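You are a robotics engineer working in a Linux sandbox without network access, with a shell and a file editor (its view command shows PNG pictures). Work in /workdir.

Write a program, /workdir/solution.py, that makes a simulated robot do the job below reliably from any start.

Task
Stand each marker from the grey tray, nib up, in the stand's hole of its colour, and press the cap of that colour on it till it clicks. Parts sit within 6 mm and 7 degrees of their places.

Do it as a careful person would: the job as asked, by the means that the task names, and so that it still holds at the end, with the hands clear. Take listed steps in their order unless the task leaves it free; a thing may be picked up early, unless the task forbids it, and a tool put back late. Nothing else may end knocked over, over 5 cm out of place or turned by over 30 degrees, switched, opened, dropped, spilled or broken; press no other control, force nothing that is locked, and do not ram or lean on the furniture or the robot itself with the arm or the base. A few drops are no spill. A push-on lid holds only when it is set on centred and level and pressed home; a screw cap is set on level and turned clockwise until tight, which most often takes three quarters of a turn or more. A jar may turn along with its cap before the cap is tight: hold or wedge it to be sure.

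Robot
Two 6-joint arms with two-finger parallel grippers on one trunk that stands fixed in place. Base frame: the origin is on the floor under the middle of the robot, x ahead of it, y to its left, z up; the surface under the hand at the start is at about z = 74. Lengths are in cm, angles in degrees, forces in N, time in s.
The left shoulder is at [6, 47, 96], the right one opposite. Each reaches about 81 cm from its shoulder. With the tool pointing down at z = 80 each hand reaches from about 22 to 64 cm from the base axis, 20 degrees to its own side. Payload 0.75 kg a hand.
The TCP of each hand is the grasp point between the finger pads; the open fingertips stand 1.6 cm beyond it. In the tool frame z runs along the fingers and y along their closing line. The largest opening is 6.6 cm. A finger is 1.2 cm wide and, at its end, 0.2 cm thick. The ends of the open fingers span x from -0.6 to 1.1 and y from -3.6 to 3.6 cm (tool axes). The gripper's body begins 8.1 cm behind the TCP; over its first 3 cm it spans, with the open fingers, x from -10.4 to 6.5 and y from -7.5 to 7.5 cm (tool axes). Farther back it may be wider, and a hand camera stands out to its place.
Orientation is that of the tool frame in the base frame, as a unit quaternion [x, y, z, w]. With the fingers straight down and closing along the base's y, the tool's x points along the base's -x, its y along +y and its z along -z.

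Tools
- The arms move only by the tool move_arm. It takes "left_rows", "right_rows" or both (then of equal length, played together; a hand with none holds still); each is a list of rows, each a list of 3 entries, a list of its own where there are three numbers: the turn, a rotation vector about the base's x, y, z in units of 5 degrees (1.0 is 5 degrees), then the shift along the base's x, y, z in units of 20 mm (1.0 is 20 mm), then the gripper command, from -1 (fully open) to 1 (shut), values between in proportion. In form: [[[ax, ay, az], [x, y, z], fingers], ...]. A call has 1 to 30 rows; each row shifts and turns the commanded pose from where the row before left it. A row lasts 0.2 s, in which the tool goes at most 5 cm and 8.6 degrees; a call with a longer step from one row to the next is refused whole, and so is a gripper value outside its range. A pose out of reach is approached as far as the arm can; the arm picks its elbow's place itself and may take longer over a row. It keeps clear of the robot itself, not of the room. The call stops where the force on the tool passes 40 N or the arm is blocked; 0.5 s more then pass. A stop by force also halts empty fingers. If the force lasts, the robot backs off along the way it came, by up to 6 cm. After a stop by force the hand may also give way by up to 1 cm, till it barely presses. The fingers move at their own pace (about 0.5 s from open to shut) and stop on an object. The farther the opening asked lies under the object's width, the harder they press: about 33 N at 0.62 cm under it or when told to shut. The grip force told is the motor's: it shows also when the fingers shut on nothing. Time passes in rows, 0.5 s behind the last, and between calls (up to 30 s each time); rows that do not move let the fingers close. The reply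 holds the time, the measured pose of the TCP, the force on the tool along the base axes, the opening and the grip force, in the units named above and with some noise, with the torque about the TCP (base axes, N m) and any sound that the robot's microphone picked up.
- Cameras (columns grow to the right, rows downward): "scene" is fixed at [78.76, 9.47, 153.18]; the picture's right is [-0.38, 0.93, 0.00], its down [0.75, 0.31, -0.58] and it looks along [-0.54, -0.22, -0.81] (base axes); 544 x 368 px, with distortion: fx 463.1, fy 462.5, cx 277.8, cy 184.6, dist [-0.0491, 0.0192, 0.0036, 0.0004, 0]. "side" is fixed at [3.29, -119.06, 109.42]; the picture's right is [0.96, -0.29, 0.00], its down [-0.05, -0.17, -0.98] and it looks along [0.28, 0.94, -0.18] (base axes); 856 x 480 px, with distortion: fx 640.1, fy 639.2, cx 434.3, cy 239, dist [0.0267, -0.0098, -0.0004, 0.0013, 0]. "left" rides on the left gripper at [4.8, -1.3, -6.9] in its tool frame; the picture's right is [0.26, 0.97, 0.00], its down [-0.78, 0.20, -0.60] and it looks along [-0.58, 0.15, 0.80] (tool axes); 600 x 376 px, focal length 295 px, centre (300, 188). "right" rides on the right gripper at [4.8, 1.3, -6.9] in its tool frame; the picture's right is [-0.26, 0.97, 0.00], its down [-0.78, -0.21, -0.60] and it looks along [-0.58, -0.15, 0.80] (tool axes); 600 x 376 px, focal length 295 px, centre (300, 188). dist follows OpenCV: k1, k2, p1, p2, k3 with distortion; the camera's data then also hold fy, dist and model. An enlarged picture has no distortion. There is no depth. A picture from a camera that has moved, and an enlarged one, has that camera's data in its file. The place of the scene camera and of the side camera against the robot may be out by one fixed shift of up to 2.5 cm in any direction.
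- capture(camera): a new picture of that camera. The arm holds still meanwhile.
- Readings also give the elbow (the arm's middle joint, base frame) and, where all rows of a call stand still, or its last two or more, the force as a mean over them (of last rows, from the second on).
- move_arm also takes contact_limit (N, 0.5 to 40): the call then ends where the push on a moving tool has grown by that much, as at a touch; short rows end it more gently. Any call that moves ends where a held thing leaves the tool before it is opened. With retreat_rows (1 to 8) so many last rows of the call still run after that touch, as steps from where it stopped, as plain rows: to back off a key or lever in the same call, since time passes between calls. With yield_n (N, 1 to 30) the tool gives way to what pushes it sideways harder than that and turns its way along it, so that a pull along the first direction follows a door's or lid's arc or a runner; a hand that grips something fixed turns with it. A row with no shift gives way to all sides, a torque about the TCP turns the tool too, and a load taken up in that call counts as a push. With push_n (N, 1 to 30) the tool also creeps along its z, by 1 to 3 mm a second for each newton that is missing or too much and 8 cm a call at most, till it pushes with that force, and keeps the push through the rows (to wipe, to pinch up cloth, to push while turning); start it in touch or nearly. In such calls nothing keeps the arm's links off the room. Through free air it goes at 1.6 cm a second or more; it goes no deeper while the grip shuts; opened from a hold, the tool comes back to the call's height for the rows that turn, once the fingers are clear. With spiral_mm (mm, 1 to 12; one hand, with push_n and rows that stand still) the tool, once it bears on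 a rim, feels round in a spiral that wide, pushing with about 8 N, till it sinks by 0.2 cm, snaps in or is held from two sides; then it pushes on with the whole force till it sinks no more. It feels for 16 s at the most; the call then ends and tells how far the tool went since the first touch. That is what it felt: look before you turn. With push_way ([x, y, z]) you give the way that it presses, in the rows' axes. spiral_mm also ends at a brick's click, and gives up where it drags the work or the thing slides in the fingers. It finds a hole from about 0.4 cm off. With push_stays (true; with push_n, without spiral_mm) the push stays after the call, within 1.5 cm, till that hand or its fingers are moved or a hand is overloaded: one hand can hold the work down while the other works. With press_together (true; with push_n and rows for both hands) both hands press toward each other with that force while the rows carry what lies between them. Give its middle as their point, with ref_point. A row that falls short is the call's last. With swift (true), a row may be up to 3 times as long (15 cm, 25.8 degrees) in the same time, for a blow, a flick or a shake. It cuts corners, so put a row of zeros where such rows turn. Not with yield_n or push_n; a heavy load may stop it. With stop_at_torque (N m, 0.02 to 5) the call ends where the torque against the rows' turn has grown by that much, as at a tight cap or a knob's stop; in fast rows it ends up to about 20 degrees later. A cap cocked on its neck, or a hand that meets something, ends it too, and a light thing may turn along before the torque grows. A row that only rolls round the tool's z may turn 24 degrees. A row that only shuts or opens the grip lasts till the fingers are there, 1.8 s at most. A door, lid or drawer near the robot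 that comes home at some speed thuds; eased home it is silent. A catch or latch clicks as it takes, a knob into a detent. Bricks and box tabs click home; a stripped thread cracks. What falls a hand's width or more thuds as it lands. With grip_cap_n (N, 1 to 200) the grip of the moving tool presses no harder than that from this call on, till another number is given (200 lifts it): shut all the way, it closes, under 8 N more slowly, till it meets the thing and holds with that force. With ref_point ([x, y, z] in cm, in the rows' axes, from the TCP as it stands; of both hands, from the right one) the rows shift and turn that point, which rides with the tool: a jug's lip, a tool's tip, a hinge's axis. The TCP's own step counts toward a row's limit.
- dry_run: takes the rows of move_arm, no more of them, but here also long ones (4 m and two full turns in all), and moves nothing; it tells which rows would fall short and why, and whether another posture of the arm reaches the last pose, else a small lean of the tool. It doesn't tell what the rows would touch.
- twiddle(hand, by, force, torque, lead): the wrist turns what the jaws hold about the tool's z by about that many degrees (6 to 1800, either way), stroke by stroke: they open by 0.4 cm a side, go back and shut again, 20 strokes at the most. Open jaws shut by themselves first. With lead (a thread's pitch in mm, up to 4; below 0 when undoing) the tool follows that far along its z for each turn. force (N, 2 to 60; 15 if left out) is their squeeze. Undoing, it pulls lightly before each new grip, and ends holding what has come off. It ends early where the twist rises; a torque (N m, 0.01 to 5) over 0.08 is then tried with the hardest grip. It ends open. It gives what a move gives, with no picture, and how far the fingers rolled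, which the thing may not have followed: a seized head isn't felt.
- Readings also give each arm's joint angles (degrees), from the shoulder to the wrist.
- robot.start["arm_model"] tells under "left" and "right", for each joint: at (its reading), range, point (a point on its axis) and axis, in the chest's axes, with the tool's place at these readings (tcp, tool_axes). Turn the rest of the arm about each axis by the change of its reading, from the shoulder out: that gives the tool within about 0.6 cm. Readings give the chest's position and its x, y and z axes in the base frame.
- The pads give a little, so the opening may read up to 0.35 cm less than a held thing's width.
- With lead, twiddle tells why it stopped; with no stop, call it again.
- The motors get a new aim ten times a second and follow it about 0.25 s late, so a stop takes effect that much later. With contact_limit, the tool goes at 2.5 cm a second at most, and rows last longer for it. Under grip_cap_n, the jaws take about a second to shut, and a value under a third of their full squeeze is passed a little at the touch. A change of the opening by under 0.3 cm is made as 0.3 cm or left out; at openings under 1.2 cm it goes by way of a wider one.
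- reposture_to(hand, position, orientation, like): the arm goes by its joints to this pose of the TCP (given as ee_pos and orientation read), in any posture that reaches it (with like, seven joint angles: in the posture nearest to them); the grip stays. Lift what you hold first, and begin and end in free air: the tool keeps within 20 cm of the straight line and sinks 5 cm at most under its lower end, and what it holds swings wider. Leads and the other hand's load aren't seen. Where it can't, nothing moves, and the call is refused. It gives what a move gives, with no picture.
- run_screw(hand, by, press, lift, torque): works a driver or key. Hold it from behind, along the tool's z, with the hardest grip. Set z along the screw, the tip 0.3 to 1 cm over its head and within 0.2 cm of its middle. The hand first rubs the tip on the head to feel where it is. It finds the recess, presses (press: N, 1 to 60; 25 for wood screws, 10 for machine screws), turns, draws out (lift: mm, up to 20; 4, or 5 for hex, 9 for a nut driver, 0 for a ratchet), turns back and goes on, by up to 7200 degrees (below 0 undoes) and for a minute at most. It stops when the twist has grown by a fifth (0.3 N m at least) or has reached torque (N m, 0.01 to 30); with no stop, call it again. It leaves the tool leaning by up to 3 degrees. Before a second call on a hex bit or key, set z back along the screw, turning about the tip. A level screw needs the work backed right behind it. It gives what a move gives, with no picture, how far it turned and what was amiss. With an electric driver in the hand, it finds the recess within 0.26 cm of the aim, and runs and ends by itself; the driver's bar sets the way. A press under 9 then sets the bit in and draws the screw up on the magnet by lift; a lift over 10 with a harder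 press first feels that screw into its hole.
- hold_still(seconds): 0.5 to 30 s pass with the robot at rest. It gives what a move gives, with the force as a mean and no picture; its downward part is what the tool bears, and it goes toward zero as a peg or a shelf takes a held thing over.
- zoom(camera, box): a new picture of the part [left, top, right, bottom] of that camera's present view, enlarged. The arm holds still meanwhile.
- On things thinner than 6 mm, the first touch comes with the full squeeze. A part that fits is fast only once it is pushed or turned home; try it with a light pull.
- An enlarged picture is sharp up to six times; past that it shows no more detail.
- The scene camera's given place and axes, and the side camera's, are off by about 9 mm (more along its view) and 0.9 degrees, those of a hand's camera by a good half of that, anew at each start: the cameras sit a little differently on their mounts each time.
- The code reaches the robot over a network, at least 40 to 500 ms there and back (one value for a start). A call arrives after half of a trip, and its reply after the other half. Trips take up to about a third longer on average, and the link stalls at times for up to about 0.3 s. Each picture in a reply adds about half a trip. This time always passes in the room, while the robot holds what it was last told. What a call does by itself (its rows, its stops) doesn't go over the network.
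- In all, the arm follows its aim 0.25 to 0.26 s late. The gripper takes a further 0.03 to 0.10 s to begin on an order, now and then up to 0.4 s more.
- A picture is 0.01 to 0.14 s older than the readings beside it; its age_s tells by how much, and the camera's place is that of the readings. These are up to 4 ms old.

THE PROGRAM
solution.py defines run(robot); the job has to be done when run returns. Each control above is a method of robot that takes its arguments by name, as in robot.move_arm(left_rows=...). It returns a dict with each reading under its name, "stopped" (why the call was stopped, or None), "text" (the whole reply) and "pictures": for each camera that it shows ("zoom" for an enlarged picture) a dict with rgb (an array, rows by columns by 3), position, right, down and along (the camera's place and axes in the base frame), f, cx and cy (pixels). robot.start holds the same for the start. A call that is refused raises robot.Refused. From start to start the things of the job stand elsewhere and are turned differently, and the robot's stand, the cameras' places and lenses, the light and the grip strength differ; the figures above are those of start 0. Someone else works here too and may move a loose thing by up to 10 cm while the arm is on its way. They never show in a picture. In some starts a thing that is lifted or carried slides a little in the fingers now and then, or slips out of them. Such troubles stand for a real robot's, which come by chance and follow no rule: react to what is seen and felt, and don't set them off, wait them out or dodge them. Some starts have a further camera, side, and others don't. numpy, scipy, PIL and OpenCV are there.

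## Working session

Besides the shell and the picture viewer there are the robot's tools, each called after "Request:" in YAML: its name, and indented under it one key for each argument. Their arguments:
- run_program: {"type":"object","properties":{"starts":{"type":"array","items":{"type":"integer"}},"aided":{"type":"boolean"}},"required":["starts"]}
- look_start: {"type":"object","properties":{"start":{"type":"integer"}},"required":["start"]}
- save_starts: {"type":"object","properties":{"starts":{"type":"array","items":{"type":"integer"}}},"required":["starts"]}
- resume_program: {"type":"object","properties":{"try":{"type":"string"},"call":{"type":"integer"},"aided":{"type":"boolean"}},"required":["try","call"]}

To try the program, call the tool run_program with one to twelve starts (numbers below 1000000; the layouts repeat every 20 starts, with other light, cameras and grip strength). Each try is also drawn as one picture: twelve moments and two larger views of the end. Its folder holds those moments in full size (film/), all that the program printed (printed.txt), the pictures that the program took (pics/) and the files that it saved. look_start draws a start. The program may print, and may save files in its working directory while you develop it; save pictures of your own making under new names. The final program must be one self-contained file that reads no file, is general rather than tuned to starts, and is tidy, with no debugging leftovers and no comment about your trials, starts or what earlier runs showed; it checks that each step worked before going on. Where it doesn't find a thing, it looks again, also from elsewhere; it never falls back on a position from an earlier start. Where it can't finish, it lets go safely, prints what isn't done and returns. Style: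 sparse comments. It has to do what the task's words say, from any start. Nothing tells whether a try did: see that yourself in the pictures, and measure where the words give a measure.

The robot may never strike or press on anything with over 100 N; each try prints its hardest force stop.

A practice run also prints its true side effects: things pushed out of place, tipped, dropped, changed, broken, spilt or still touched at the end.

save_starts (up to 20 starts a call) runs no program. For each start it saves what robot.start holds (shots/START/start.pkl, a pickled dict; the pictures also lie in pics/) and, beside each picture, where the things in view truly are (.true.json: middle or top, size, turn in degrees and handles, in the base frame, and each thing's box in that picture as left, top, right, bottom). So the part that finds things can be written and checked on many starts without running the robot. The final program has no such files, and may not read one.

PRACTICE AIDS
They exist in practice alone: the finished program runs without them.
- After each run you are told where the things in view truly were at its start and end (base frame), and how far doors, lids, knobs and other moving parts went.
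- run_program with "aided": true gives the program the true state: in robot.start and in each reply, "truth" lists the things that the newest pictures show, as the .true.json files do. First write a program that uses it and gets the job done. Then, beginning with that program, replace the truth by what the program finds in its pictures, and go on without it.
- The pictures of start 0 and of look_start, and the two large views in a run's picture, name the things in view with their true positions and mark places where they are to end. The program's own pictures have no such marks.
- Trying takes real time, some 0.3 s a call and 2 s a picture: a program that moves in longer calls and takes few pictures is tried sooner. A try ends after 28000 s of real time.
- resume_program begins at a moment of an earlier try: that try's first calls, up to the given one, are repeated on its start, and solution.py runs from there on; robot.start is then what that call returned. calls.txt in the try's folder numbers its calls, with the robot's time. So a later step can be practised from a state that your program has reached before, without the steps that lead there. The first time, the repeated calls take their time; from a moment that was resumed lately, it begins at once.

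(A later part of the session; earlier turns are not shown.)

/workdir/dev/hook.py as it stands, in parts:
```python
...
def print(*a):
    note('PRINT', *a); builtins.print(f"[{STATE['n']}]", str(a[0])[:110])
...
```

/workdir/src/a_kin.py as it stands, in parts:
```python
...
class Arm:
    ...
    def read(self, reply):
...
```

Request:
run_program:
  starts: [120,121,123,124,129,132]
  aided: true

```text
start 120: the program ran to its end; ended at 1779 s after 837 calls; force stops 0; side effects: none; picture: runs/023_start120/film.png
truly, at the start (base frame, cm): yellow sketch marker middle [42.2, 7.5, 75.1], turned -90.0 degrees; pink sketch marker middle [42.2, -20.5, 75.1], turned -90.0 degrees; purple sketch marker middle [42.2, 16.5, 75.1], turned -90.0 degrees; orange sketch marker middle [42.2, -29.5, 75.1], turned -90.0 degrees; black whiteboard marker middle [41.5, 12.0, 75.2], turned -90.0 degrees; blue whiteboard marker middle [41.5, -34.0, 75.2], turned -90.0 degrees; red whiteboard marker middle [41.5, 21.0, 75.2], turned -90.0 degrees; green whiteboard marker middle [41.5, -25.0, 75.2], turned -90.0 degrees; black cap middle [51.3, -25.6, 75.2], turned -107.0 degrees; blue cap middle [32.0, -10.7, 74.8], turned 111.0 degrees; red cap middle [40.5, -10.5, 75.2], turned 140.0 degrees; green cap middle [51.2, 6.9, 75.2], turned 95.0 degrees; yellow cap middle [32.6, -7.3, 74.7], turned 83.0 degrees; pink cap middle [39.8, -39.3, 74.7], turned -6.0 degrees; purple cap middle [36.6, -7.3, 75.1], turned 140.0 degrees; orange cap middle [42.8, -6.1, 75.1], turned 124.0 degrees
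truly, at the end (base frame, cm): yellow sketch marker middle [47.4, 0.8, 81.5], turned -113.0 degrees; pink sketch marker middle [47.2, -4.1, 81.5], turned -71.0 degrees; purple sketch marker middle [47.5, -8.9, 81.5], turned -123.0 degrees; orange sketch marker middle [47.4, -13.6, 81.5], turned -81.0 degrees; black whiteboard marker middle [52.0, 0.7, 82.4], turned -114.0 degrees; blue whiteboard marker middle [52.0, -4.1, 82.4], turned -78.0 degrees; red whiteboard marker middle [51.9, -8.9, 82.4], turned -122.0 degrees; green whiteboard marker middle [51.9, -13.7, 82.4], turned -77.0 degrees; black cap middle [52.0, 0.7, 87.4], turned -163.0 degrees; blue cap middle [52.0, -4.1, 87.4], turned -164.0 degrees; red cap middle [51.9, -8.9, 87.4], turned -166.0 degrees; green cap middle [51.9, -13.7, 87.4], turned -165.0 degrees; yellow cap middle [47.4, 0.8, 87.4], turned -131.0 degrees; pink cap middle [47.3, -4.1, 87.4], turned -145.0 degrees; purple cap middle [47.5, -8.9, 87.4], turned -175.0 degrees; orange cap middle [47.4, -13.6, 87.4], turned -164.0 degrees
[194] INJECT drop blue cap at [ 39.52 -10.82  83.45]
[194] the held thing left the tool
[441] INJECT shift
[447] the stand has moved
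[504] INJECT drop purple cap at [46.53 -9.21 97.27]
[504] the held thing left the tool
[594] INJECT drop pink cap at [ 51.22 -25.69  89.55]
[594] the held thing left the tool
[633] the pink cap was not found
[837] All markers stand in their holes with their caps on.

start 121: the program ran to its end; ended at 3260 s after 1397 calls; force stops 0; side effects: none; picture: runs/023_start121/film.png
truly, at the start (base frame, cm): yellow sketch marker middle [47.2, 12.5, 75.1], turned -90.0 degrees; pink sketch marker middle [47.2, -15.5, 75.1], turned -90.0 degrees; purple sketch marker middle [47.2, 21.5, 75.1], turned -90.0 degrees; orange sketch marker middle [47.2, -24.5, 75.1], turned -90.0 degrees; black whiteboard marker middle [46.5, 17.0, 75.2], turned -90.0 degrees; blue whiteboard marker middle [46.5, -29.0, 75.2], turned -90.0 degrees; red whiteboard marker middle [46.5, 26.0, 75.2], turned -90.0 degrees; green whiteboard marker middle [46.5, -20.0, 75.2], turned -90.0 degrees; black cap middle [35.3, -30.5, 74.8], turned 41.0 degrees; blue cap middle [37.4, -15.3, 74.8], turned -144.0 degrees; red cap middle [46.7, -5.0, 75.2], turned 42.0 degrees; green cap middle [40.7, 9.0, 75.2], turned 178.0 degrees; yellow cap middle [55.8, -24.6, 75.1], turned 176.0 degrees; pink cap middle [42.4, -0.5, 75.1], turned 166.0 degrees; purple cap middle [36.8, -2.8, 74.7], turned 126.0 degrees; orange cap middle [46.9, 4.3, 75.1], turned -113.0 degrees
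truly, at the end (base frame, cm): yellow sketch marker middle [52.1, 5.9, 81.5], turned -105.0 degrees; pink sketch marker middle [52.5, 0.6, 81.5], turned -155.0 degrees; purple sketch marker middle [61.9, 19.9, 75.5], turned -101.0 degrees; orange sketch marker middle [52.0, -8.7, 81.5], turned -66.0 degrees; black whiteboard marker middle [56.8, 5.8, 82.4], turned -106.0 degrees; blue whiteboard marker middle [56.8, 0.9, 82.4], turned -78.0 degrees; red whiteboard marker middle [56.7, -3.9, 82.4], turned -115.0 degrees; green whiteboard marker middle [56.8, -8.8, 82.4], turned -75.0 degrees; black cap middle [56.8, 5.8, 87.4], turned -156.0 degrees; blue cap middle [56.8, 0.9, 87.4], turned 4.0 degrees; red cap middle [56.7, -3.9, 87.4], turned 159.0 degrees; green cap middle [56.8, -8.8, 87.4], turned 156.0 degrees; yellow cap middle [52.1, 5.8, 87.4], turned -151.0 degrees; pink cap middle [52.9, 0.1, 87.4], turned 157.0 degrees; purple cap middle [36.6, -2.8, 74.7], turned -167.0 degrees; orange cap middle [52.0, -8.7, 87.4], turned 131.0 degrees
[229] INJECT drop blue cap at [ 59.35 -18.12  83.24]
[229] the held thing left the tool
[442] INJECT drop purple marker at [57.42 19.37 87.42]
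[442] the held thing left the tool
[482] the purple marker was not found
[520] the purple marker was not found
[558] the purple marker was not found
[596] the purple marker was not found
[634] the purple marker was not found
[681] INJECT drop pink marker at [ 50.88 -16.27  87.05]
[681] the held thing left the tool
[778] INJECT shift
[784] the stand has moved
[1023] the purple marker is not where it was
[1061] the purple marker was not found
[1099] no way to take the purple marker
[1132] no way to take the purple marker
[1165] no way to take the purple marker
[1198] no way to take the purple marker
[1231] no way to take the purple marker
[1264] no way to take the purple marker
[1297] no way to take the purple marker
[1330] no way to take the purple marker
[1363] no way to take the purple marker
[1396] no way to take the purple marker
[1397] Not done: purple marker, purple cap

start 123: the program ran to its end; ended at 4010 s after 1848 calls; force stops 0; side effects: none; picture: runs/023_start123/film.png
truly, at the start (base frame, cm): yellow sketch marker middle [45.2, 7.7, 75.1], turned -102.0 degrees; pink sketch marker middle [39.4, -19.7, 75.1], turned -102.0 degrees; purple sketch marker middle [47.1, 16.5, 75.1], turned -102.0 degrees; orange sketch marker middle [37.5, -28.5, 75.1], turned -102.0 degrees; black whiteboard marker middle [45.4, 12.2, 75.2], turned -102.0 degrees; blue whiteboard marker middle [35.8, -32.8, 75.2], turned -102.0 degrees; red whiteboard marker middle [47.3, 21.0, 75.2], turned -102.0 degrees; green whiteboard marker middle [37.7, -24.0, 75.2], turned -102.0 degrees; black cap middle [35.0, -7.8, 75.2], turned -75.0 degrees; blue cap middle [38.4, 5.3, 75.2], turned -170.0 degrees; red cap middle [32.8, -1.6, 74.8],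 turned 157.0 degrees; green cap middle [34.3, 21.3, 74.8], turned -173.0 degrees; yellow cap middle [31.8, 5.4, 74.7], turned 42.0 degrees; pink cap middle [38.8, -1.6, 75.1], turned 89.0 degrees; purple cap middle [45.8, -24.8, 75.1], turned -30.0 degrees; orange cap middle [32.6, 12.5, 74.7], turned -71.0 degrees
truly, at the end (base frame, cm): yellow sketch marker middle [48.7, 0.0, 81.5], turned -123.0 degrees; pink sketch marker middle [47.7, -4.7, 81.5], turned -76.0 degrees; purple sketch marker middle [60.6, -0.8, 75.9], turned -123.0 degrees; orange sketch marker middle [45.7, -14.2, 81.5], turned -86.0 degrees; black whiteboard marker middle [53.2, -1.1, 82.4], turned -155.0 degrees; blue whiteboard marker middle [52.2, -5.8, 82.4], turned -83.0 degrees; red whiteboard marker middle [51.3, -10.3, 82.4], turned -127.0 degrees; green whiteboard marker middle [50.3, -15.2, 82.4], turned -84.0 degrees; black cap middle [51.8, -2.3, 81.2], turned -108.0 degrees; blue cap middle [52.2, -5.8, 87.4], turned 156.0 degrees; red cap middle [51.3, -10.3, 87.4], turned 146.0 degrees; green cap middle [50.3, -15.2, 87.4], turned 148.0 degrees; yellow cap middle [48.7, -0.1, 87.4], turned 168.0 degrees; pink cap middle [47.7, -4.7, 87.4], turned 165.0 degrees; purple cap middle [45.8, -24.8, 75.1], turned 9.0 degrees; orange cap middle [45.7, -14.2, 87.4], turned 139.0 degrees
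[142] INJECT drop red cap at [54.76 17.41 80.44]
[142] the held thing left the tool
[243] INJECT shift
[249] the stand has moved
[451] INJECT drop black cap at [ 53.65  -4.27 101.1 ]
[451] the held thing left the tool
[490] the black cap was not found
[534] the black cap is not where it was
[578] the black cap is not where it was
[616] the black cap was not found
[659] INJECT drop purple marker at [54.56  2.09 96.01]
[659] the held thing left the tool
[698] the purple marker was not found
[736] the purple marker was not found
[774] the purple marker was not found
[812] no way to take the purple marker
[845] no way to take the purple marker
[1046] no way to take the black cap
[1080] no way to take the black cap
[1113] no way to take the black cap
[1146] no way to take the black cap
[1179] no way to take the black cap
[1212] no way to take the black cap
[1245] no way to take the purple marker
[1278] no way to take the purple marker
[1311] no way to take the purple marker
[1344] no way to take the purple marker
[1377] no way to take the purple marker
[1410] no way to take the purple marker
[1453] the fingers missed the black cap
[1496] the black cap is not where it was
[1535] the black cap was not found
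[1573] the black cap was not found
[1611] the black cap was not found
[1649] the black cap was not found
[1682] no way to take the purple marker
[1715] no way to take the purple marker
[1748] no way to take the purple marker
[1781] no way to take the purple marker
[1814] no way to take the purple marker
[1847] no way to take the purple marker
[1848] Not done: black cap, purple marker, purple cap

start 124: the program ran to its end; ended at 3541 s after 1453 calls; force stops 0; side effects: none; picture: runs/023_start124/film.png
truly, at the start (base frame, cm): yellow sketch marker middle [47.2, 12.5, 75.1], turned -90.0 degrees; pink sketch marker middle [47.2, -15.5, 75.1], turned -90.0 degrees; purple sketch marker middle [47.2, 21.5, 75.1], turned -90.0 degrees; orange sketch marker middle [47.2, -24.5, 75.1], turned -90.0 degrees; black whiteboard marker middle [46.5, 17.0, 75.2], turned -90.0 degrees; blue whiteboard marker middle [46.5, -29.0, 75.2], turned -90.0 degrees; red whiteboard marker middle [46.5, 26.0, 75.2], turned -90.0 degrees; green whiteboard marker middle [46.5, -20.0, 75.2], turned -90.0 degrees; black cap middle [36.8, 25.8, 74.8], turned -110.0 degrees; blue cap middle [44.7, 31.3, 74.8], turned 162.0 degrees; red cap middle [37.2, -21.5, 74.8], turned 77.0 degrees; green cap middle [42.9, 9.5, 75.2], turned 68.0 degrees; yellow cap middle [47.0, -7.9, 75.1], turned 104.0 degrees; pink cap middle [36.5, 1.2, 74.7], turned 8.0 degrees; purple cap middle [54.9, 16.7, 75.1], turned -64.0 degrees; orange cap middle [42.4, -12.1, 75.1], turned 39.0 degrees
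truly, at the end (base frame, cm): yellow sketch marker middle [52.2, 5.6, 81.5], turned -104.0 degrees; pink sketch marker middle [52.2, 0.9, 81.5], turned -64.0 degrees; purple sketch marker middle [63.8, 10.9, 75.3], turned -107.0 degrees; orange sketch marker middle [52.3, -8.7, 81.5], turned -72.0 degrees; black whiteboard marker middle [56.9, 5.7, 82.4], turned 125.0 degrees; blue whiteboard marker middle [57.0, 0.9, 82.4], turned -73.0 degrees; red whiteboard marker middle [57.0, -3.8, 82.4], turned -113.0 degrees; green whiteboard marker middle [56.9, -8.7, 82.4], turned -80.0 degrees; black cap middle [56.9, 5.7, 87.4], turned 145.0 degrees; blue cap middle [57.0, 0.9, 87.4], turned 146.0 degrees; red cap middle [57.0, -3.8, 87.4], turned -152.0 degrees; green cap middle [56.9, -8.7, 87.4], turned 157.0 degrees; yellow cap middle [52.2, 5.6, 87.4], turned -152.0 degrees; pink cap middle [52.3, 0.9, 87.4], turned 117.0 degrees; purple cap middle [54.9, 16.7, 75.1], turned -96.0 degrees; orange cap middle [52.3, -8.6, 87.4], turned -173.0 degrees
[287] INJECT drop black marker at [49.67 16.38 86.35]
[287] the held thing left the tool
[355] the black marker does not go in
[413] INJECT drop black marker at [48.45  5.06 93.42]
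[413] the held thing left the tool
[494] INJECT shift
[514] the black cap does not click
[560] the black marker was not found
[605] INJECT drop purple marker at [57.28 12.61 89.44]
[605] the held thing left the tool
[644] no way to take the purple marker
[677] no way to take the purple marker
[710] no way to take the purple marker
[743] no way to take the purple marker
[776] no way to take the purple marker
[1015] the black marker is not where it was
[1087] no way to take the purple marker
[1122] no way to take the purple marker
[1155] no way to take the purple marker
[1188] no way to take the purple marker
[1221] no way to take the purple marker
[1254] no way to take the purple marker
[1287] no way to take the purple marker
[1320] no way to take the purple marker
[1353] no way to take the purple marker
[1386] no way to take the purple marker
[1419] no way to take the purple marker
[1452] no way to take the purple marker
[1453] Not done: purple marker, purple cap

start 129: the program ran to its end; ended at 3541 s after 1852 calls; force stops 0; side effects: none; picture: runs/023_start129/film.png
truly, at the start (base frame, cm): yellow sketch marker middle [37.2, 12.5, 75.1], turned -90.0 degrees; pink sketch marker middle [37.2, -15.5, 75.1], turned -90.0 degrees; purple sketch marker middle [37.2, 21.5, 75.1], turned -90.0 degrees; orange sketch marker middle [37.2, -24.5, 75.1], turned -90.0 degrees; black whiteboard marker middle [36.5, 17.0, 75.2], turned -90.0 degrees; blue whiteboard marker middle [36.5, -29.0, 75.2], turned -90.0 degrees; red whiteboard marker middle [36.5, 26.0, 75.2], turned -90.0 degrees; green whiteboard marker middle [36.5, -20.0, 75.2], turned -90.0 degrees; black cap middle [36.0, -4.0, 76.1], turned 90.0 degrees; blue cap middle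 [27.5, 1.3, 74.8], turned 88.0 degrees; red cap middle [31.1, -10.7, 75.2], turned 19.0 degrees; green cap middle [35.0, 4.1, 75.2], turned 95.0 degrees; yellow cap middle [46.1, 13.4, 75.1], turned -134.0 degrees; pink cap middle [45.9, 16.7, 75.1], turned -111.0 degrees; purple cap middle [37.2, -12.1, 75.1], turned 54.0 degrees; orange cap middle [30.3, 7.5, 75.1], turned -120.0 degrees
truly, at the end (base frame, cm): yellow sketch marker middle [42.3, 5.5, 81.5], turned -108.0 degrees; pink sketch marker middle [42.3, 0.8, 81.5], turned -76.0 degrees; purple sketch marker middle [42.5, -4.1, 81.5], turned -106.0 degrees; orange sketch marker middle [42.5, -8.9, 81.5], turned -77.0 degrees; black whiteboard marker middle [47.0, 5.5, 82.4], turned -104.0 degrees; blue whiteboard marker middle [47.0, 0.8, 82.4], turned -73.0 degrees; red whiteboard marker middle [47.1, -4.1, 82.4], turned -116.0 degrees; green whiteboard marker middle [47.1, -8.9, 82.4], turned -74.0 degrees; black cap middle [47.0, 5.5, 87.4], turned 105.0 degrees; blue cap middle [47.0, 0.8, 87.4], turned 168.0 degrees; red cap middle [66.6, 7.3, 76.1], turned 3.0 degrees; green cap middle [47.1, -8.9, 87.4], turned 155.0 degrees; yellow cap middle [42.3, 5.5, 87.4], turned 165.0 degrees; pink cap middle [42.3, 0.8, 87.4], turned 167.0 degrees; purple cap middle [43.8, -4.9, 79.5], turned -1.0 degrees; orange cap middle [42.5, -8.9, 87.4], turned 175.0 degrees
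[115] INJECT drop red cap at [46.84 -4.23 96.47]
[115] the held thing left the tool
[155] no way to take the red cap
[188] no way to take the red cap
[221] no way to take the red cap
[254] no way to take the red cap
[400] INJECT shift
[406] the stand has moved
[589] INJECT drop purple cap at [42.87 -6.15 98.56]
[589] the held thing left the tool
[628] the purple cap was not found
[666] the purple cap was not found
[704] the purple cap was not found
[742] the purple cap was not found
[879] INJECT drop orange cap at [33.65  5.14 86.6 ]
[879] the held thing left the tool
[1030] no way to take the red cap
[1065] no way to take the red cap
[1098] no way to take the red cap
[1131] no way to take the red cap
[1164] no way to take the red cap
[1197] no way to take the red cap
[1235] the purple cap was not found
[1273] the purple cap was not found
[1311] the purple cap was not found
[1349] the purple cap was not found
[1387] the purple cap was not found
[1425] the purple cap was not found
[1458] no way to take the red cap
[1491] no way to take the red cap
[1524] no way to take the red cap
[1557] no way to take the red cap
[1590] no way to take the red cap
[1623] no way to take the red cap
[1661] the purple cap was not found
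[1699] the purple cap was not found
[1737] the purple cap was not found
[1775] the purple cap was not found
[1813] the purple cap was not found
[1851] the purple cap was not found
[1852] Not done: red cap, purple cap

start 132: the program ran to its end; ended at 2931 s after 1475 calls; force stops 0; side effects: none; picture: runs/023_start132/film.png
truly, at the start (base frame, cm): yellow sketch marker middle [42.2, 12.5, 75.1], turned -90.0 degrees; pink sketch marker middle [42.2, -15.5, 75.1], turned -90.0 degrees; purple sketch marker middle [42.2, 21.5, 75.1], turned -90.0 degrees; orange sketch marker middle [42.2, -24.5, 75.1], turned -90.0 degrees; black whiteboard marker middle [41.5, 17.0, 75.2], turned -90.0 degrees; blue whiteboard marker middle [41.5, -29.0, 75.2], turned -90.0 degrees; red whiteboard marker middle [41.5, 26.0, 75.2], turned -90.0 degrees; green whiteboard marker middle [41.5, -20.0, 75.2], turned -90.0 degrees; black cap middle [31.7, -6.6, 74.8], turned 134.0 degrees; blue cap middle [49.6, 17.3, 75.2], turned 40.0 degrees; red cap middle [41.7, 4.2, 75.2], turned 0.0 degrees; green cap middle [42.5, -10.4, 75.2], turned 53.0 degrees; yellow cap middle [33.2, -33.6, 74.7], turned -14.0 degrees; pink cap middle [40.1, 9.4, 75.1], turned 57.0 degrees; purple cap middle [31.9, 15.0, 74.7], turned 96.0 degrees; orange cap middle [42.7, -2.5, 75.1], turned 163.0 degrees
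truly, at the end (base frame, cm): yellow sketch marker middle [47.2, 5.7, 81.5], turned -107.0 degrees; pink sketch marker middle [58.7, -13.7, 75.4], turned 85.0 degrees; purple sketch marker middle [47.3, -3.9, 81.5], turned -115.0 degrees; orange sketch marker middle [47.3, -8.7, 81.5], turned -73.0 degrees; black whiteboard marker middle [52.0, 5.8, 82.4], turned -106.0 degrees; blue whiteboard marker middle [52.0, 0.9, 82.4], turned -78.0 degrees; red whiteboard marker middle [52.0, -3.9, 82.4], turned -103.0 degrees; green whiteboard marker middle [52.0, -8.7, 82.4], turned -73.0 degrees; black cap middle [52.0, 5.8, 87.4], turned -141.0 degrees; blue cap middle [52.0, 0.9, 87.4], turned 163.0 degrees; red cap middle [52.0, -3.9, 87.4], turned 114.0 degrees; green cap middle [52.0, -8.7, 87.4], turned -163.0 degrees; yellow cap middle [47.3, 5.7, 87.4], turned -165.0 degrees; pink cap middle [40.1, 9.4, 75.1], turned 90.0 degrees; purple cap middle [47.3, -3.9, 87.4], turned 177.0 degrees; orange cap middle [47.4, -8.7, 87.4], turned 50.0 degrees
[100] the red marker does not go in
[213] INJECT shift
[219] the stand has moved
[330] INJECT drop green marker at [52.06 -9.61 89.31]
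[330] the held thing left the tool
[607] INJECT drop pink marker at [ 49.34 -12.7   94.43]
[607] the held thing left the tool
[646] the pink marker was not found
[689] the pink marker is not where it was
[727] the pink marker was not found
[765] no way to take the pink marker
[798] no way to take the pink marker
[842] INJECT drop orange marker at [ 50.67 -17.36  92.56]
[842] the held thing left the tool
[881] the orange marker was not found
[924] the orange marker is not where it was
[1110] no way to take the pink marker
[1144] no way to take the pink marker
[1177] no way to take the pink marker
[1210] no way to take the pink marker
[1243] no way to take the pink marker
[1276] no way to take the pink marker
[1309] no way to take the pink marker
[1342] no way to take the pink marker
[1375] no way to take the pink marker
[1408] no way to take the pink marker
[1441] no way to take the pink marker
[1474] no way to take the pink marker
[1475] Not done: pink marker, pink cap
```

```bash
cd /workdir; cat > dev/nw.py <<'E'
import glob,re,sys,numpy as np
for f in sorted(g for a in sys.argv[1:] for g in glob.glob(f'runs/{a}*/log.txt')):
    L=open(f).read().split('\n'); last={}; hist={}
    for i,l in enumerate(L):
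        m=re.search(r'\] (survey|near) (\w+ \w+) q [\d.]+ c \[(.*?)\].*err \[(.*?)\]',l)
        if m: last[m[2]]=np.array(m[3].split(),float)-np.array(m[4].split(),float)
        m=re.search(r'> (take|put_down) (\w+ \w+)',l)
        if m: hist.setdefault(m[2],[]).append(m[1])
        m=re.search(r'PRINT the (\w+ \w+) is not where',l)
        if m:
            b=[x for x in L[max(0,i-8):i] if 'near-bad' in x and m[1] in x]
            t=re.search(r'NONE (\[.*\])',b[-1]) if b else None
            if t: new=np.array(eval(t[1]))
            else:
                t=re.search(r'c \[(.*?)\].*err \[(.*?)\]',b[-1]); new=np.array(t[1].split(),float)-np.array(t[2].split(),float)
            print(f[5:-8],l.split()[0],m[1],last.get(m[1]).round(1),'->',new.round(1),hist.get(m[1],''))
E
python3 dev/nw.py 011 012 013 014 016; echo; for r in 023_start132 023_start124; do grep -B14 "does not go in" runs/$r/log.txt | grep -v "   F \[" | cut -c1-190 | head -16; done
```

```text
011_start4 [113 red cap [ 37.2 -21.5  74.8] -> [ 58.7 -28.   75.2] ['take', 'put_down']
012_start12 [484 pink cap [40.1  9.4 75.1] -> [36.   8.8 75.1] 
012_start25 [513 orange cap [ 46.3 -23.4  75.1] -> [ 43.  -30.   75.1] 
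013_start42 [547 orange cap [37.6  2.9 74.7] -> [36.   2.8 74.7] 
013_start43 [191 green marker [ 37.7 -24.   75.2] -> [ 37.7 -24.   75.2] 
013_start47 [380 purple cap [40.9  9.8 75.1] -> [40.2  7.8 75.1] 
013_start50 [166 blue cap [39.2 -0.6 75.2] -> [40.7  0.8 75.3] 
014_start52 [499 orange marker [ 42.2 -24.5  75.1] -> [ 47.6 -24.6  75.1] 
014_start53 [508 orange cap [40.7 -0.3 75.1] -> [39.  -2.6 75.1] 
014_start70 [168 blue cap [39.2 -0.6 75.2] -> [40.8  1.4 75.3] 
016_start102 [545 orange cap [37.5  2.9 74.7] -> [26.9 41.4 98.9] ['take', 'put_down']
016_start110 [171 blue cap [39.2 -0.6 75.2] -> [40.7  0.9 75.3] 
016_start110 [565 yellow marker [38.9 14.3 75.2] -> [42.4 15.2 75.2] 

[78 194s] survey pink cap q 0.85 c [40.06  9.47 75.02] yaw 61 tilt 89.6 | err [-0.04  0.07 -0.08] tyaw 57.0 ttilt 91 cert 0.01 m 0.06
[78 194s] survey orange marker q 1.00 c [ 42.33 -24.34  75.05] yaw 0 tilt 90.4 | err [ 0.13  0.16 -0.05] tyaw -90.0 ttilt 90 cert 0.07 m 0.44
[78 194s] survey orange cap q 0.88 c [42.83 -2.23 75.05] yaw -14 tilt 89.9 | err [ 0.13  0.27 -0.05] tyaw 163.0 ttilt 91 cert 0.00 m 0.00
[78 194s] survey yellow marker q 0.89 c [42.25 12.69 75.01] yaw 0 tilt 90.6 | err [ 0.05  0.19 -0.09] tyaw -90.0 ttilt 90 cert 0.05 m 0.34
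[78 194s] survey yellow cap q 0.95 c [ 33.32 -33.55  74.65] yaw -10 tilt 90.4 | err [ 0.12  0.05 -0.05] tyaw -14.0 ttilt 91 cert 0.02 m 0.15
[80 213s] near red marker q 1.16 c [41.44 26.2  75.1 ] yaw -0 tilt 90.0 | err [-0.06  0.2  -0.1 ] tyaw -90.0 ttilt 90 cert 1.30 m 1.16
[80 213s] > take red marker left cost 0.2 gap 0.50 open 2.68 c [1.09 0.   1.29] tilt 20 q [-25.  44.  85.  -9.  70. -21.]
[85 222s] < take 1.38
[90 239s] stand  [ 0.01 -0.04  0.   -0.01]
[92 239s] held red marker q 0.04 c [52.04 -3.76 87.45] yaw -8 tilt 0.1 | err [ 0.24  0.34 -6.85] tyaw -119.0 ttilt 2 slid [ 0.13 -0.   -0.03] [ 0.04 -0.11 -0.11]
[94 242s] stand  [ 0.01 -0.01  0.    0.  ]
[96 242s] held red marker q 0.05 c [52.05 -3.77 87.43] yaw -31 tilt 0.1 | err [ 0.25  0.33 -6.87] tyaw -119.0 ttilt 2 slid [ 0.14 -0.01 -0.02] [ 0.03 -0.06 -0.08]
[98 246s] stand  [-0.01  0.01  0.   -0.  ]
[100 246s] held red marker q 0.05 c [52.03 -3.75 87.42] yaw -36 tilt 0.2 | err [ 0.23  0.35 -6.98] tyaw -119.0 ttilt 2 slid [ 0.17 -0.   -0.03] [ 0.02 -0.01 -0.06]
[100 246s] PRINT the red marker does not go in
[326 848s] survey yellow marker q 0.84 c [47.95 12.72 75.17] yaw 0 tilt 89.9 | err [0.75 0.22 0.07] tyaw -90.0 ttilt 90 cert 0.08 m 0.24
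[326 848s] survey yellow cap q 0.87 c [47.91 -7.61 75.14] yaw 108 tilt 91.0 | err [0.91 0.29 0.04] tyaw 139.0 ttilt 91 cert 0.04 m 0.15
[329 862s] near black marker q 0.95 c [46.79 19.09 75.26] yaw 0 tilt 90.2 | err [0.59 0.19 0.06] tyaw 90.0 ttilt 90 cert 0.81 m 0.72
[329 862s] > take black marker left cost 0.8 gap 0.27 open 2.18 c [1.12 0.   1.09] tilt 10 q [-31.  51.  67.  -6.  70. -29.]
[337 879s] settle 6 [-0.04  0.04 -0.02] 0.6
[340 885s] < take 1.51
[345 903s] stand  unseen
[347 903s] stand wide2 unseen
[349 909s] stand  unseen
[351 909s] stand wide2 unseen
[353 915s] stand  unseen
[355 915s] stand wide2 unseen
[355 915s] PRINT the black marker does not go in
```

```bash
cd /workdir && ls && cat mk.sh && wc -l src/*.py && cat src/f_work.py
```

```text
__pycache__
dev
mk.sh
mont.py
mt.py
pics
runs
shots
solution.py
src
start0
tr.py
view
#!/bin/bash
cat src/[a-z]_*.py "$@" > solution.py && python3 -m py_compile solution.py
  280 src/a_kin.py
  247 src/b_see.py
  129 src/c_parts.py
  227 src/d_plan.py
   95 src/e_find.py
  204 src/f_work.py
  391 src/g_job.py
 1573 total


# ---------------------------------------------------------------- the workplace

ORDER = ['red', 'blue', 'green', 'black', 'purple', 'pink', 'orange', 'yellow']
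# Views for the calibration: azimuth from the shoulder's bearing, pitch, roll, distance.
CALIBRATION_VIEWS = [(0, 75, 0, 25), (45, 60, -30, 22), (-15, 50, -90, 25), (15, 40, 90, 28), (60, 30, 120, 25),
                     (15, 30, -150, 28), (-45, 60, 0, 22), (45, 40, -120, 25), (20, 60, 0, 20)]
SURVEY_VIEWS = [(-14, 4), (-8, 10), (-2, 12), (-2, 24), (-4, 36), (-15, 32), (-8, 22), (-15, 18)]


class Workplace:
    """The arms, the stand and the parts: where they are and how to move among them."""

    def __init__(self, robot):
        self.arms = left, right = [Arm(robot, 'left'), Arm(robot, 'right')]
        left.other, right.other = right, left
        self.parts = {(kind, colour): Part(kind, colour) for colour in ORDER for kind in ('marker', 'cap')}
        self.stand = np.array([50, 0, FLOOR, 0])
        self.surveys, self.upset = 0, True
        self.tried = []

    def room(self, *without, arm=None, done=()):
        """The obstacles: without some parts, with those in done at their goals and, for an arm, with the other arm."""
        without += tuple(a.held[0] for a in self.arms if a.held)
        rods = [rod_of(p, self.goal(p), UP) if p in done else rod_of(p, p.centre, p.axis)
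                for p in self.parts.values() if p not in without and (p in done or p.centre is not None)]
        free_to = max([p.centre[0] + 3 for p in self.loose()], default=0)
        return Room(self.stand, rods + (arm_rods(arm.other) if arm else []), free_to, self.tried)

    def loose(self):
        return [p for p in self.parts.values() if not p.placed and p.centre is not None]

    def marker_of(self, part):
        return self.parts['marker', part.colour]

    def mouth(self, colour):
        return on_stand(self.stand, HOLES[COLOURS.index(colour)])

    def goal(self, part):
        """Where the part's middle belongs."""
        marker = self.marker_of(part)
        height = marker.length / 2 - HOLE_DEPTH
        if part.kind == 'cap':
            height += marker.bands[0][-1][0] + part.length / 2
        return self.mouth(part.colour) + height * UP

    # -------- moving

    def go(self, arm, path):
        stopped = arm.follow(path)['stopped']
        if stopped:
            raise Trouble(stopped)

    def route(self, arm, q):
        room, start = self.room(arm=arm), arm.q

        def gap(x):
            return room.clearance(arm, x, arm.width, *(arm.held or ()))
        ends = [(arm.pose(x)[0], gap(x)) for x in (start, q)]

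        def is_free(x, margin):
            p = arm.pose(x)[0]
            return gap(x) > min(margin, *(g - .15 + .1 * margin * max(0, norm(p - end) - 2) for end, g in ends))

        def lifts(x):
            p, R = arm.pose(x)
            raised = [x] + [y for h in (1, 2, 3) for y in (arm.solve(p + 5 * h * UP, R), x - rad([0, 8 * h, 0, 0, 0, 0]))]
            return [y for y in raised if y is not None and y[1] > LOWEST[1]]
        for margin in (2, .8):
            outs, ins = ([y for y in lifts(x) if all(is_free(z, margin) for z in arm.sweep(x, y, 1.5))] for x in (start, q))
            ways = [[a, b] for a in outs for b in ins] + [[a, self.home(arm), b] for a in outs[-2:] for b in ins[-2:]]
            ways = [[(a, b) for a, b in zip([start] + way, way + [q]) if norm(a - b) > 0] for way in ways]
            for legs in sorted(ways, key=lambda legs: sum(norm(a - b) + .1 for a, b in legs)):
                if all(is_free(x, margin) for a, b in legs for x in arm.sweep(a, b, 1.5)):
                    return [x for a, b in legs for x in arm.sweep(a, b)]
        return None

    def lift(self, arm, height):
        p, R = arm.pose()
        self.go(arm, arm.line(p + height * UP, R, .8))

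    def travel(self, arm, q):
        for _ in range(3):
            if self.room().clearance(arm, arm.q, arm.width, *(arm.held or ())) < 0:
                self.lift(arm, 2)
        path = self.route(arm, q)
        if path is None:
            raise Trouble('no free way for the %s arm' % arm.name)
        self.go(arm, path)

    def home(self, arm):
        return arm.solve(np.array([28, 42. * arm.side, 100]), tool_axes(0, rad(80)))

    def park(self, arm):
        if norm(arm.q - self.home(arm)) > .1:
            self.travel(arm, self.home(arm))

    def busier_first(self):
        return sorted(self.arms, key=lambda arm: -norm(arm.q - self.home(arm)))

    def look_from(self, arm, target, poses, *without):
        """Brings the camera to the first of these (tool axes, distance) that is free and shows the target."""
        room, scene = self.room(arm=arm), self.room(*without)
        for R, distance in poses:
            q = arm.view_pose(target, R, distance)
            if q is None or room.clearance(arm, q, arm.width) < 2.5:
                continue
            eye = arm.camera_pose(*arm.pose(q))[1]
            sight = np.linspace(target + 3 * unit(eye - target), eye, 30)
            path = self.route(arm, q) if scene.gaps(sight).min() > .7 else None
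            if path:
                self.go(arm, path)
                return True
        return False

    # -------- getting to know the table

    def locate_stand(self):
        for arm in self.arms:
            self.park(arm)
        for y, arm in itertools.product((0, 14, -14), self.arms):
            target = np.array([50, y * arm.side, FLOOR + 8])
            self.park(arm.other)
            self.look_from(arm, target, [(tool_axes(heading(target - arm.shoulder), rad(65)), 30)])
            score, stand = seek_stand([arm.look()], self.stand, 28, np.arange(-30, 31, 3))
            if score > 3.5:
                self.stand = stand
                return
        raise Trouble('the stand was not found')

    def calibrate(self):
        sightings = []
        for arm in self.arms:
            self.park(arm.other)
            count = 0
            for attempt, (azimuth, pitch, roll, distance) in enumerate(CALIBRATION_VIEWS * 2):
                again = attempt // len(CALIBRATION_VIEWS)
                if again and count >= 8:
                    break
                target = self.stand[:3] + 6 * UP
                azimuth = heading(target - arm.shoulder) - arm.side * rad(azimuth)
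                R = tool_axes(azimuth, rad(pitch + 10 * again), -arm.side * rad(roll))
                if not self.look_from(arm, target, [(R, distance), (R, distance + 4)]):
                    continue
                view = arm.look()
                sighting = sight_stand(view, seek_stand([view], self.stand, 5, np.arange(-8, 9, 2))[1], 4)
                if sighting:
                    count += 1
                    sightings.append(sighting)
                    self.stand = calibrate(self.arms, self.stand, sightings)
            if count < 5:
                raise Trouble('the %s arm could not be calibrated' % arm.name)

    def track_stand(self, views, near=False):
        """Finds the stand anew, and moves what rests on its tray along with it. Gives whether it was seen."""
        span, turns, rings, noise = (1, [0], 1, 0) if near else (12, np.arange(-20, 21, 2), 2, .3)
        _, rough = seek_stand(views, self.stand, span, turns)
        sightings = [s for s in (sight_stand(view, rough, rings) for view in views) if s]
        if not sightings:
            return False
        stand, room = moved_stand(self.stand, sightings), self.room()
        if norm((stand - self.stand) * [1, 1, 1, 8]) > noise:
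            for part in self.parts.values():
                if part.centre is not None and room.on_tray(part.centre):
                    part.centre, part.axis = on_stand(stand, room.local(part.centre)), rot_z(stand[3] - self.stand[3]) @ part.axis
            self.stand = stand
        return True

    def survey(self):
        """Looks the table over, each time from a little elsewhere, and finds all loose parts."""
        swing = [0, 25, -25][self.surveys % 3]
        self.surveys, self.upset = self.surveys + 1, False
        views = []
        for arm in self.busier_first():
            self.park(arm.other)
            for x, y in SURVEY_VIEWS:
                target = on_stand(self.stand, np.array([x, arm.side * y, 1]))
                poses = [(tool_axes(self.stand[3] - arm.side * rad(azimuth + swing), rad(pitch)), 29)
                         for pitch in (100, 88, 76, 64) for azimuth in (0, 25, 50)]
                if self.look_from(arm, target, poses, *self.parts.values()):
                    views.append(arm.look())
            self.track_stand(views)
        room = self.room()
        for part in self.parts.values():
            if not part.placed:
                found = [(self.merit(part, fits[0]), fits) for fits in find_anywhere(part, views, room) if fits]
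                merit, fits = max(found, key=lambda pair: pair[0], default=(0, None))
                if merit > .4:
                    part.note(fits, .15)

    def merit(self, part, fit):
        """The quality of a fit, less what speaks against it."""
        def near(spots, radius):
            return sum(norm((fit.centre - spot)[:2]) < radius for spot in spots)
        marker = self.marker_of(part)
        doubt = .15 * near(part.missed_at, 1.5) + ramp(fit.centre[0] - self.stand[0] - TABLE[0, 0, 0], -.2, -1.5)
        if part.centre is not None:
            doubt += .15 * (not near([part.centre], 3))
        if not is_lying(fit.axis):
            doubt += .3 * (not near(on_stand(self.stand, PEGS), .7))
        if part is not marker and marker in self.loose():
            doubt += .3 * near(map(marker.at, marker.band_middles), 1.2)
        return fit.quality - doubt
```

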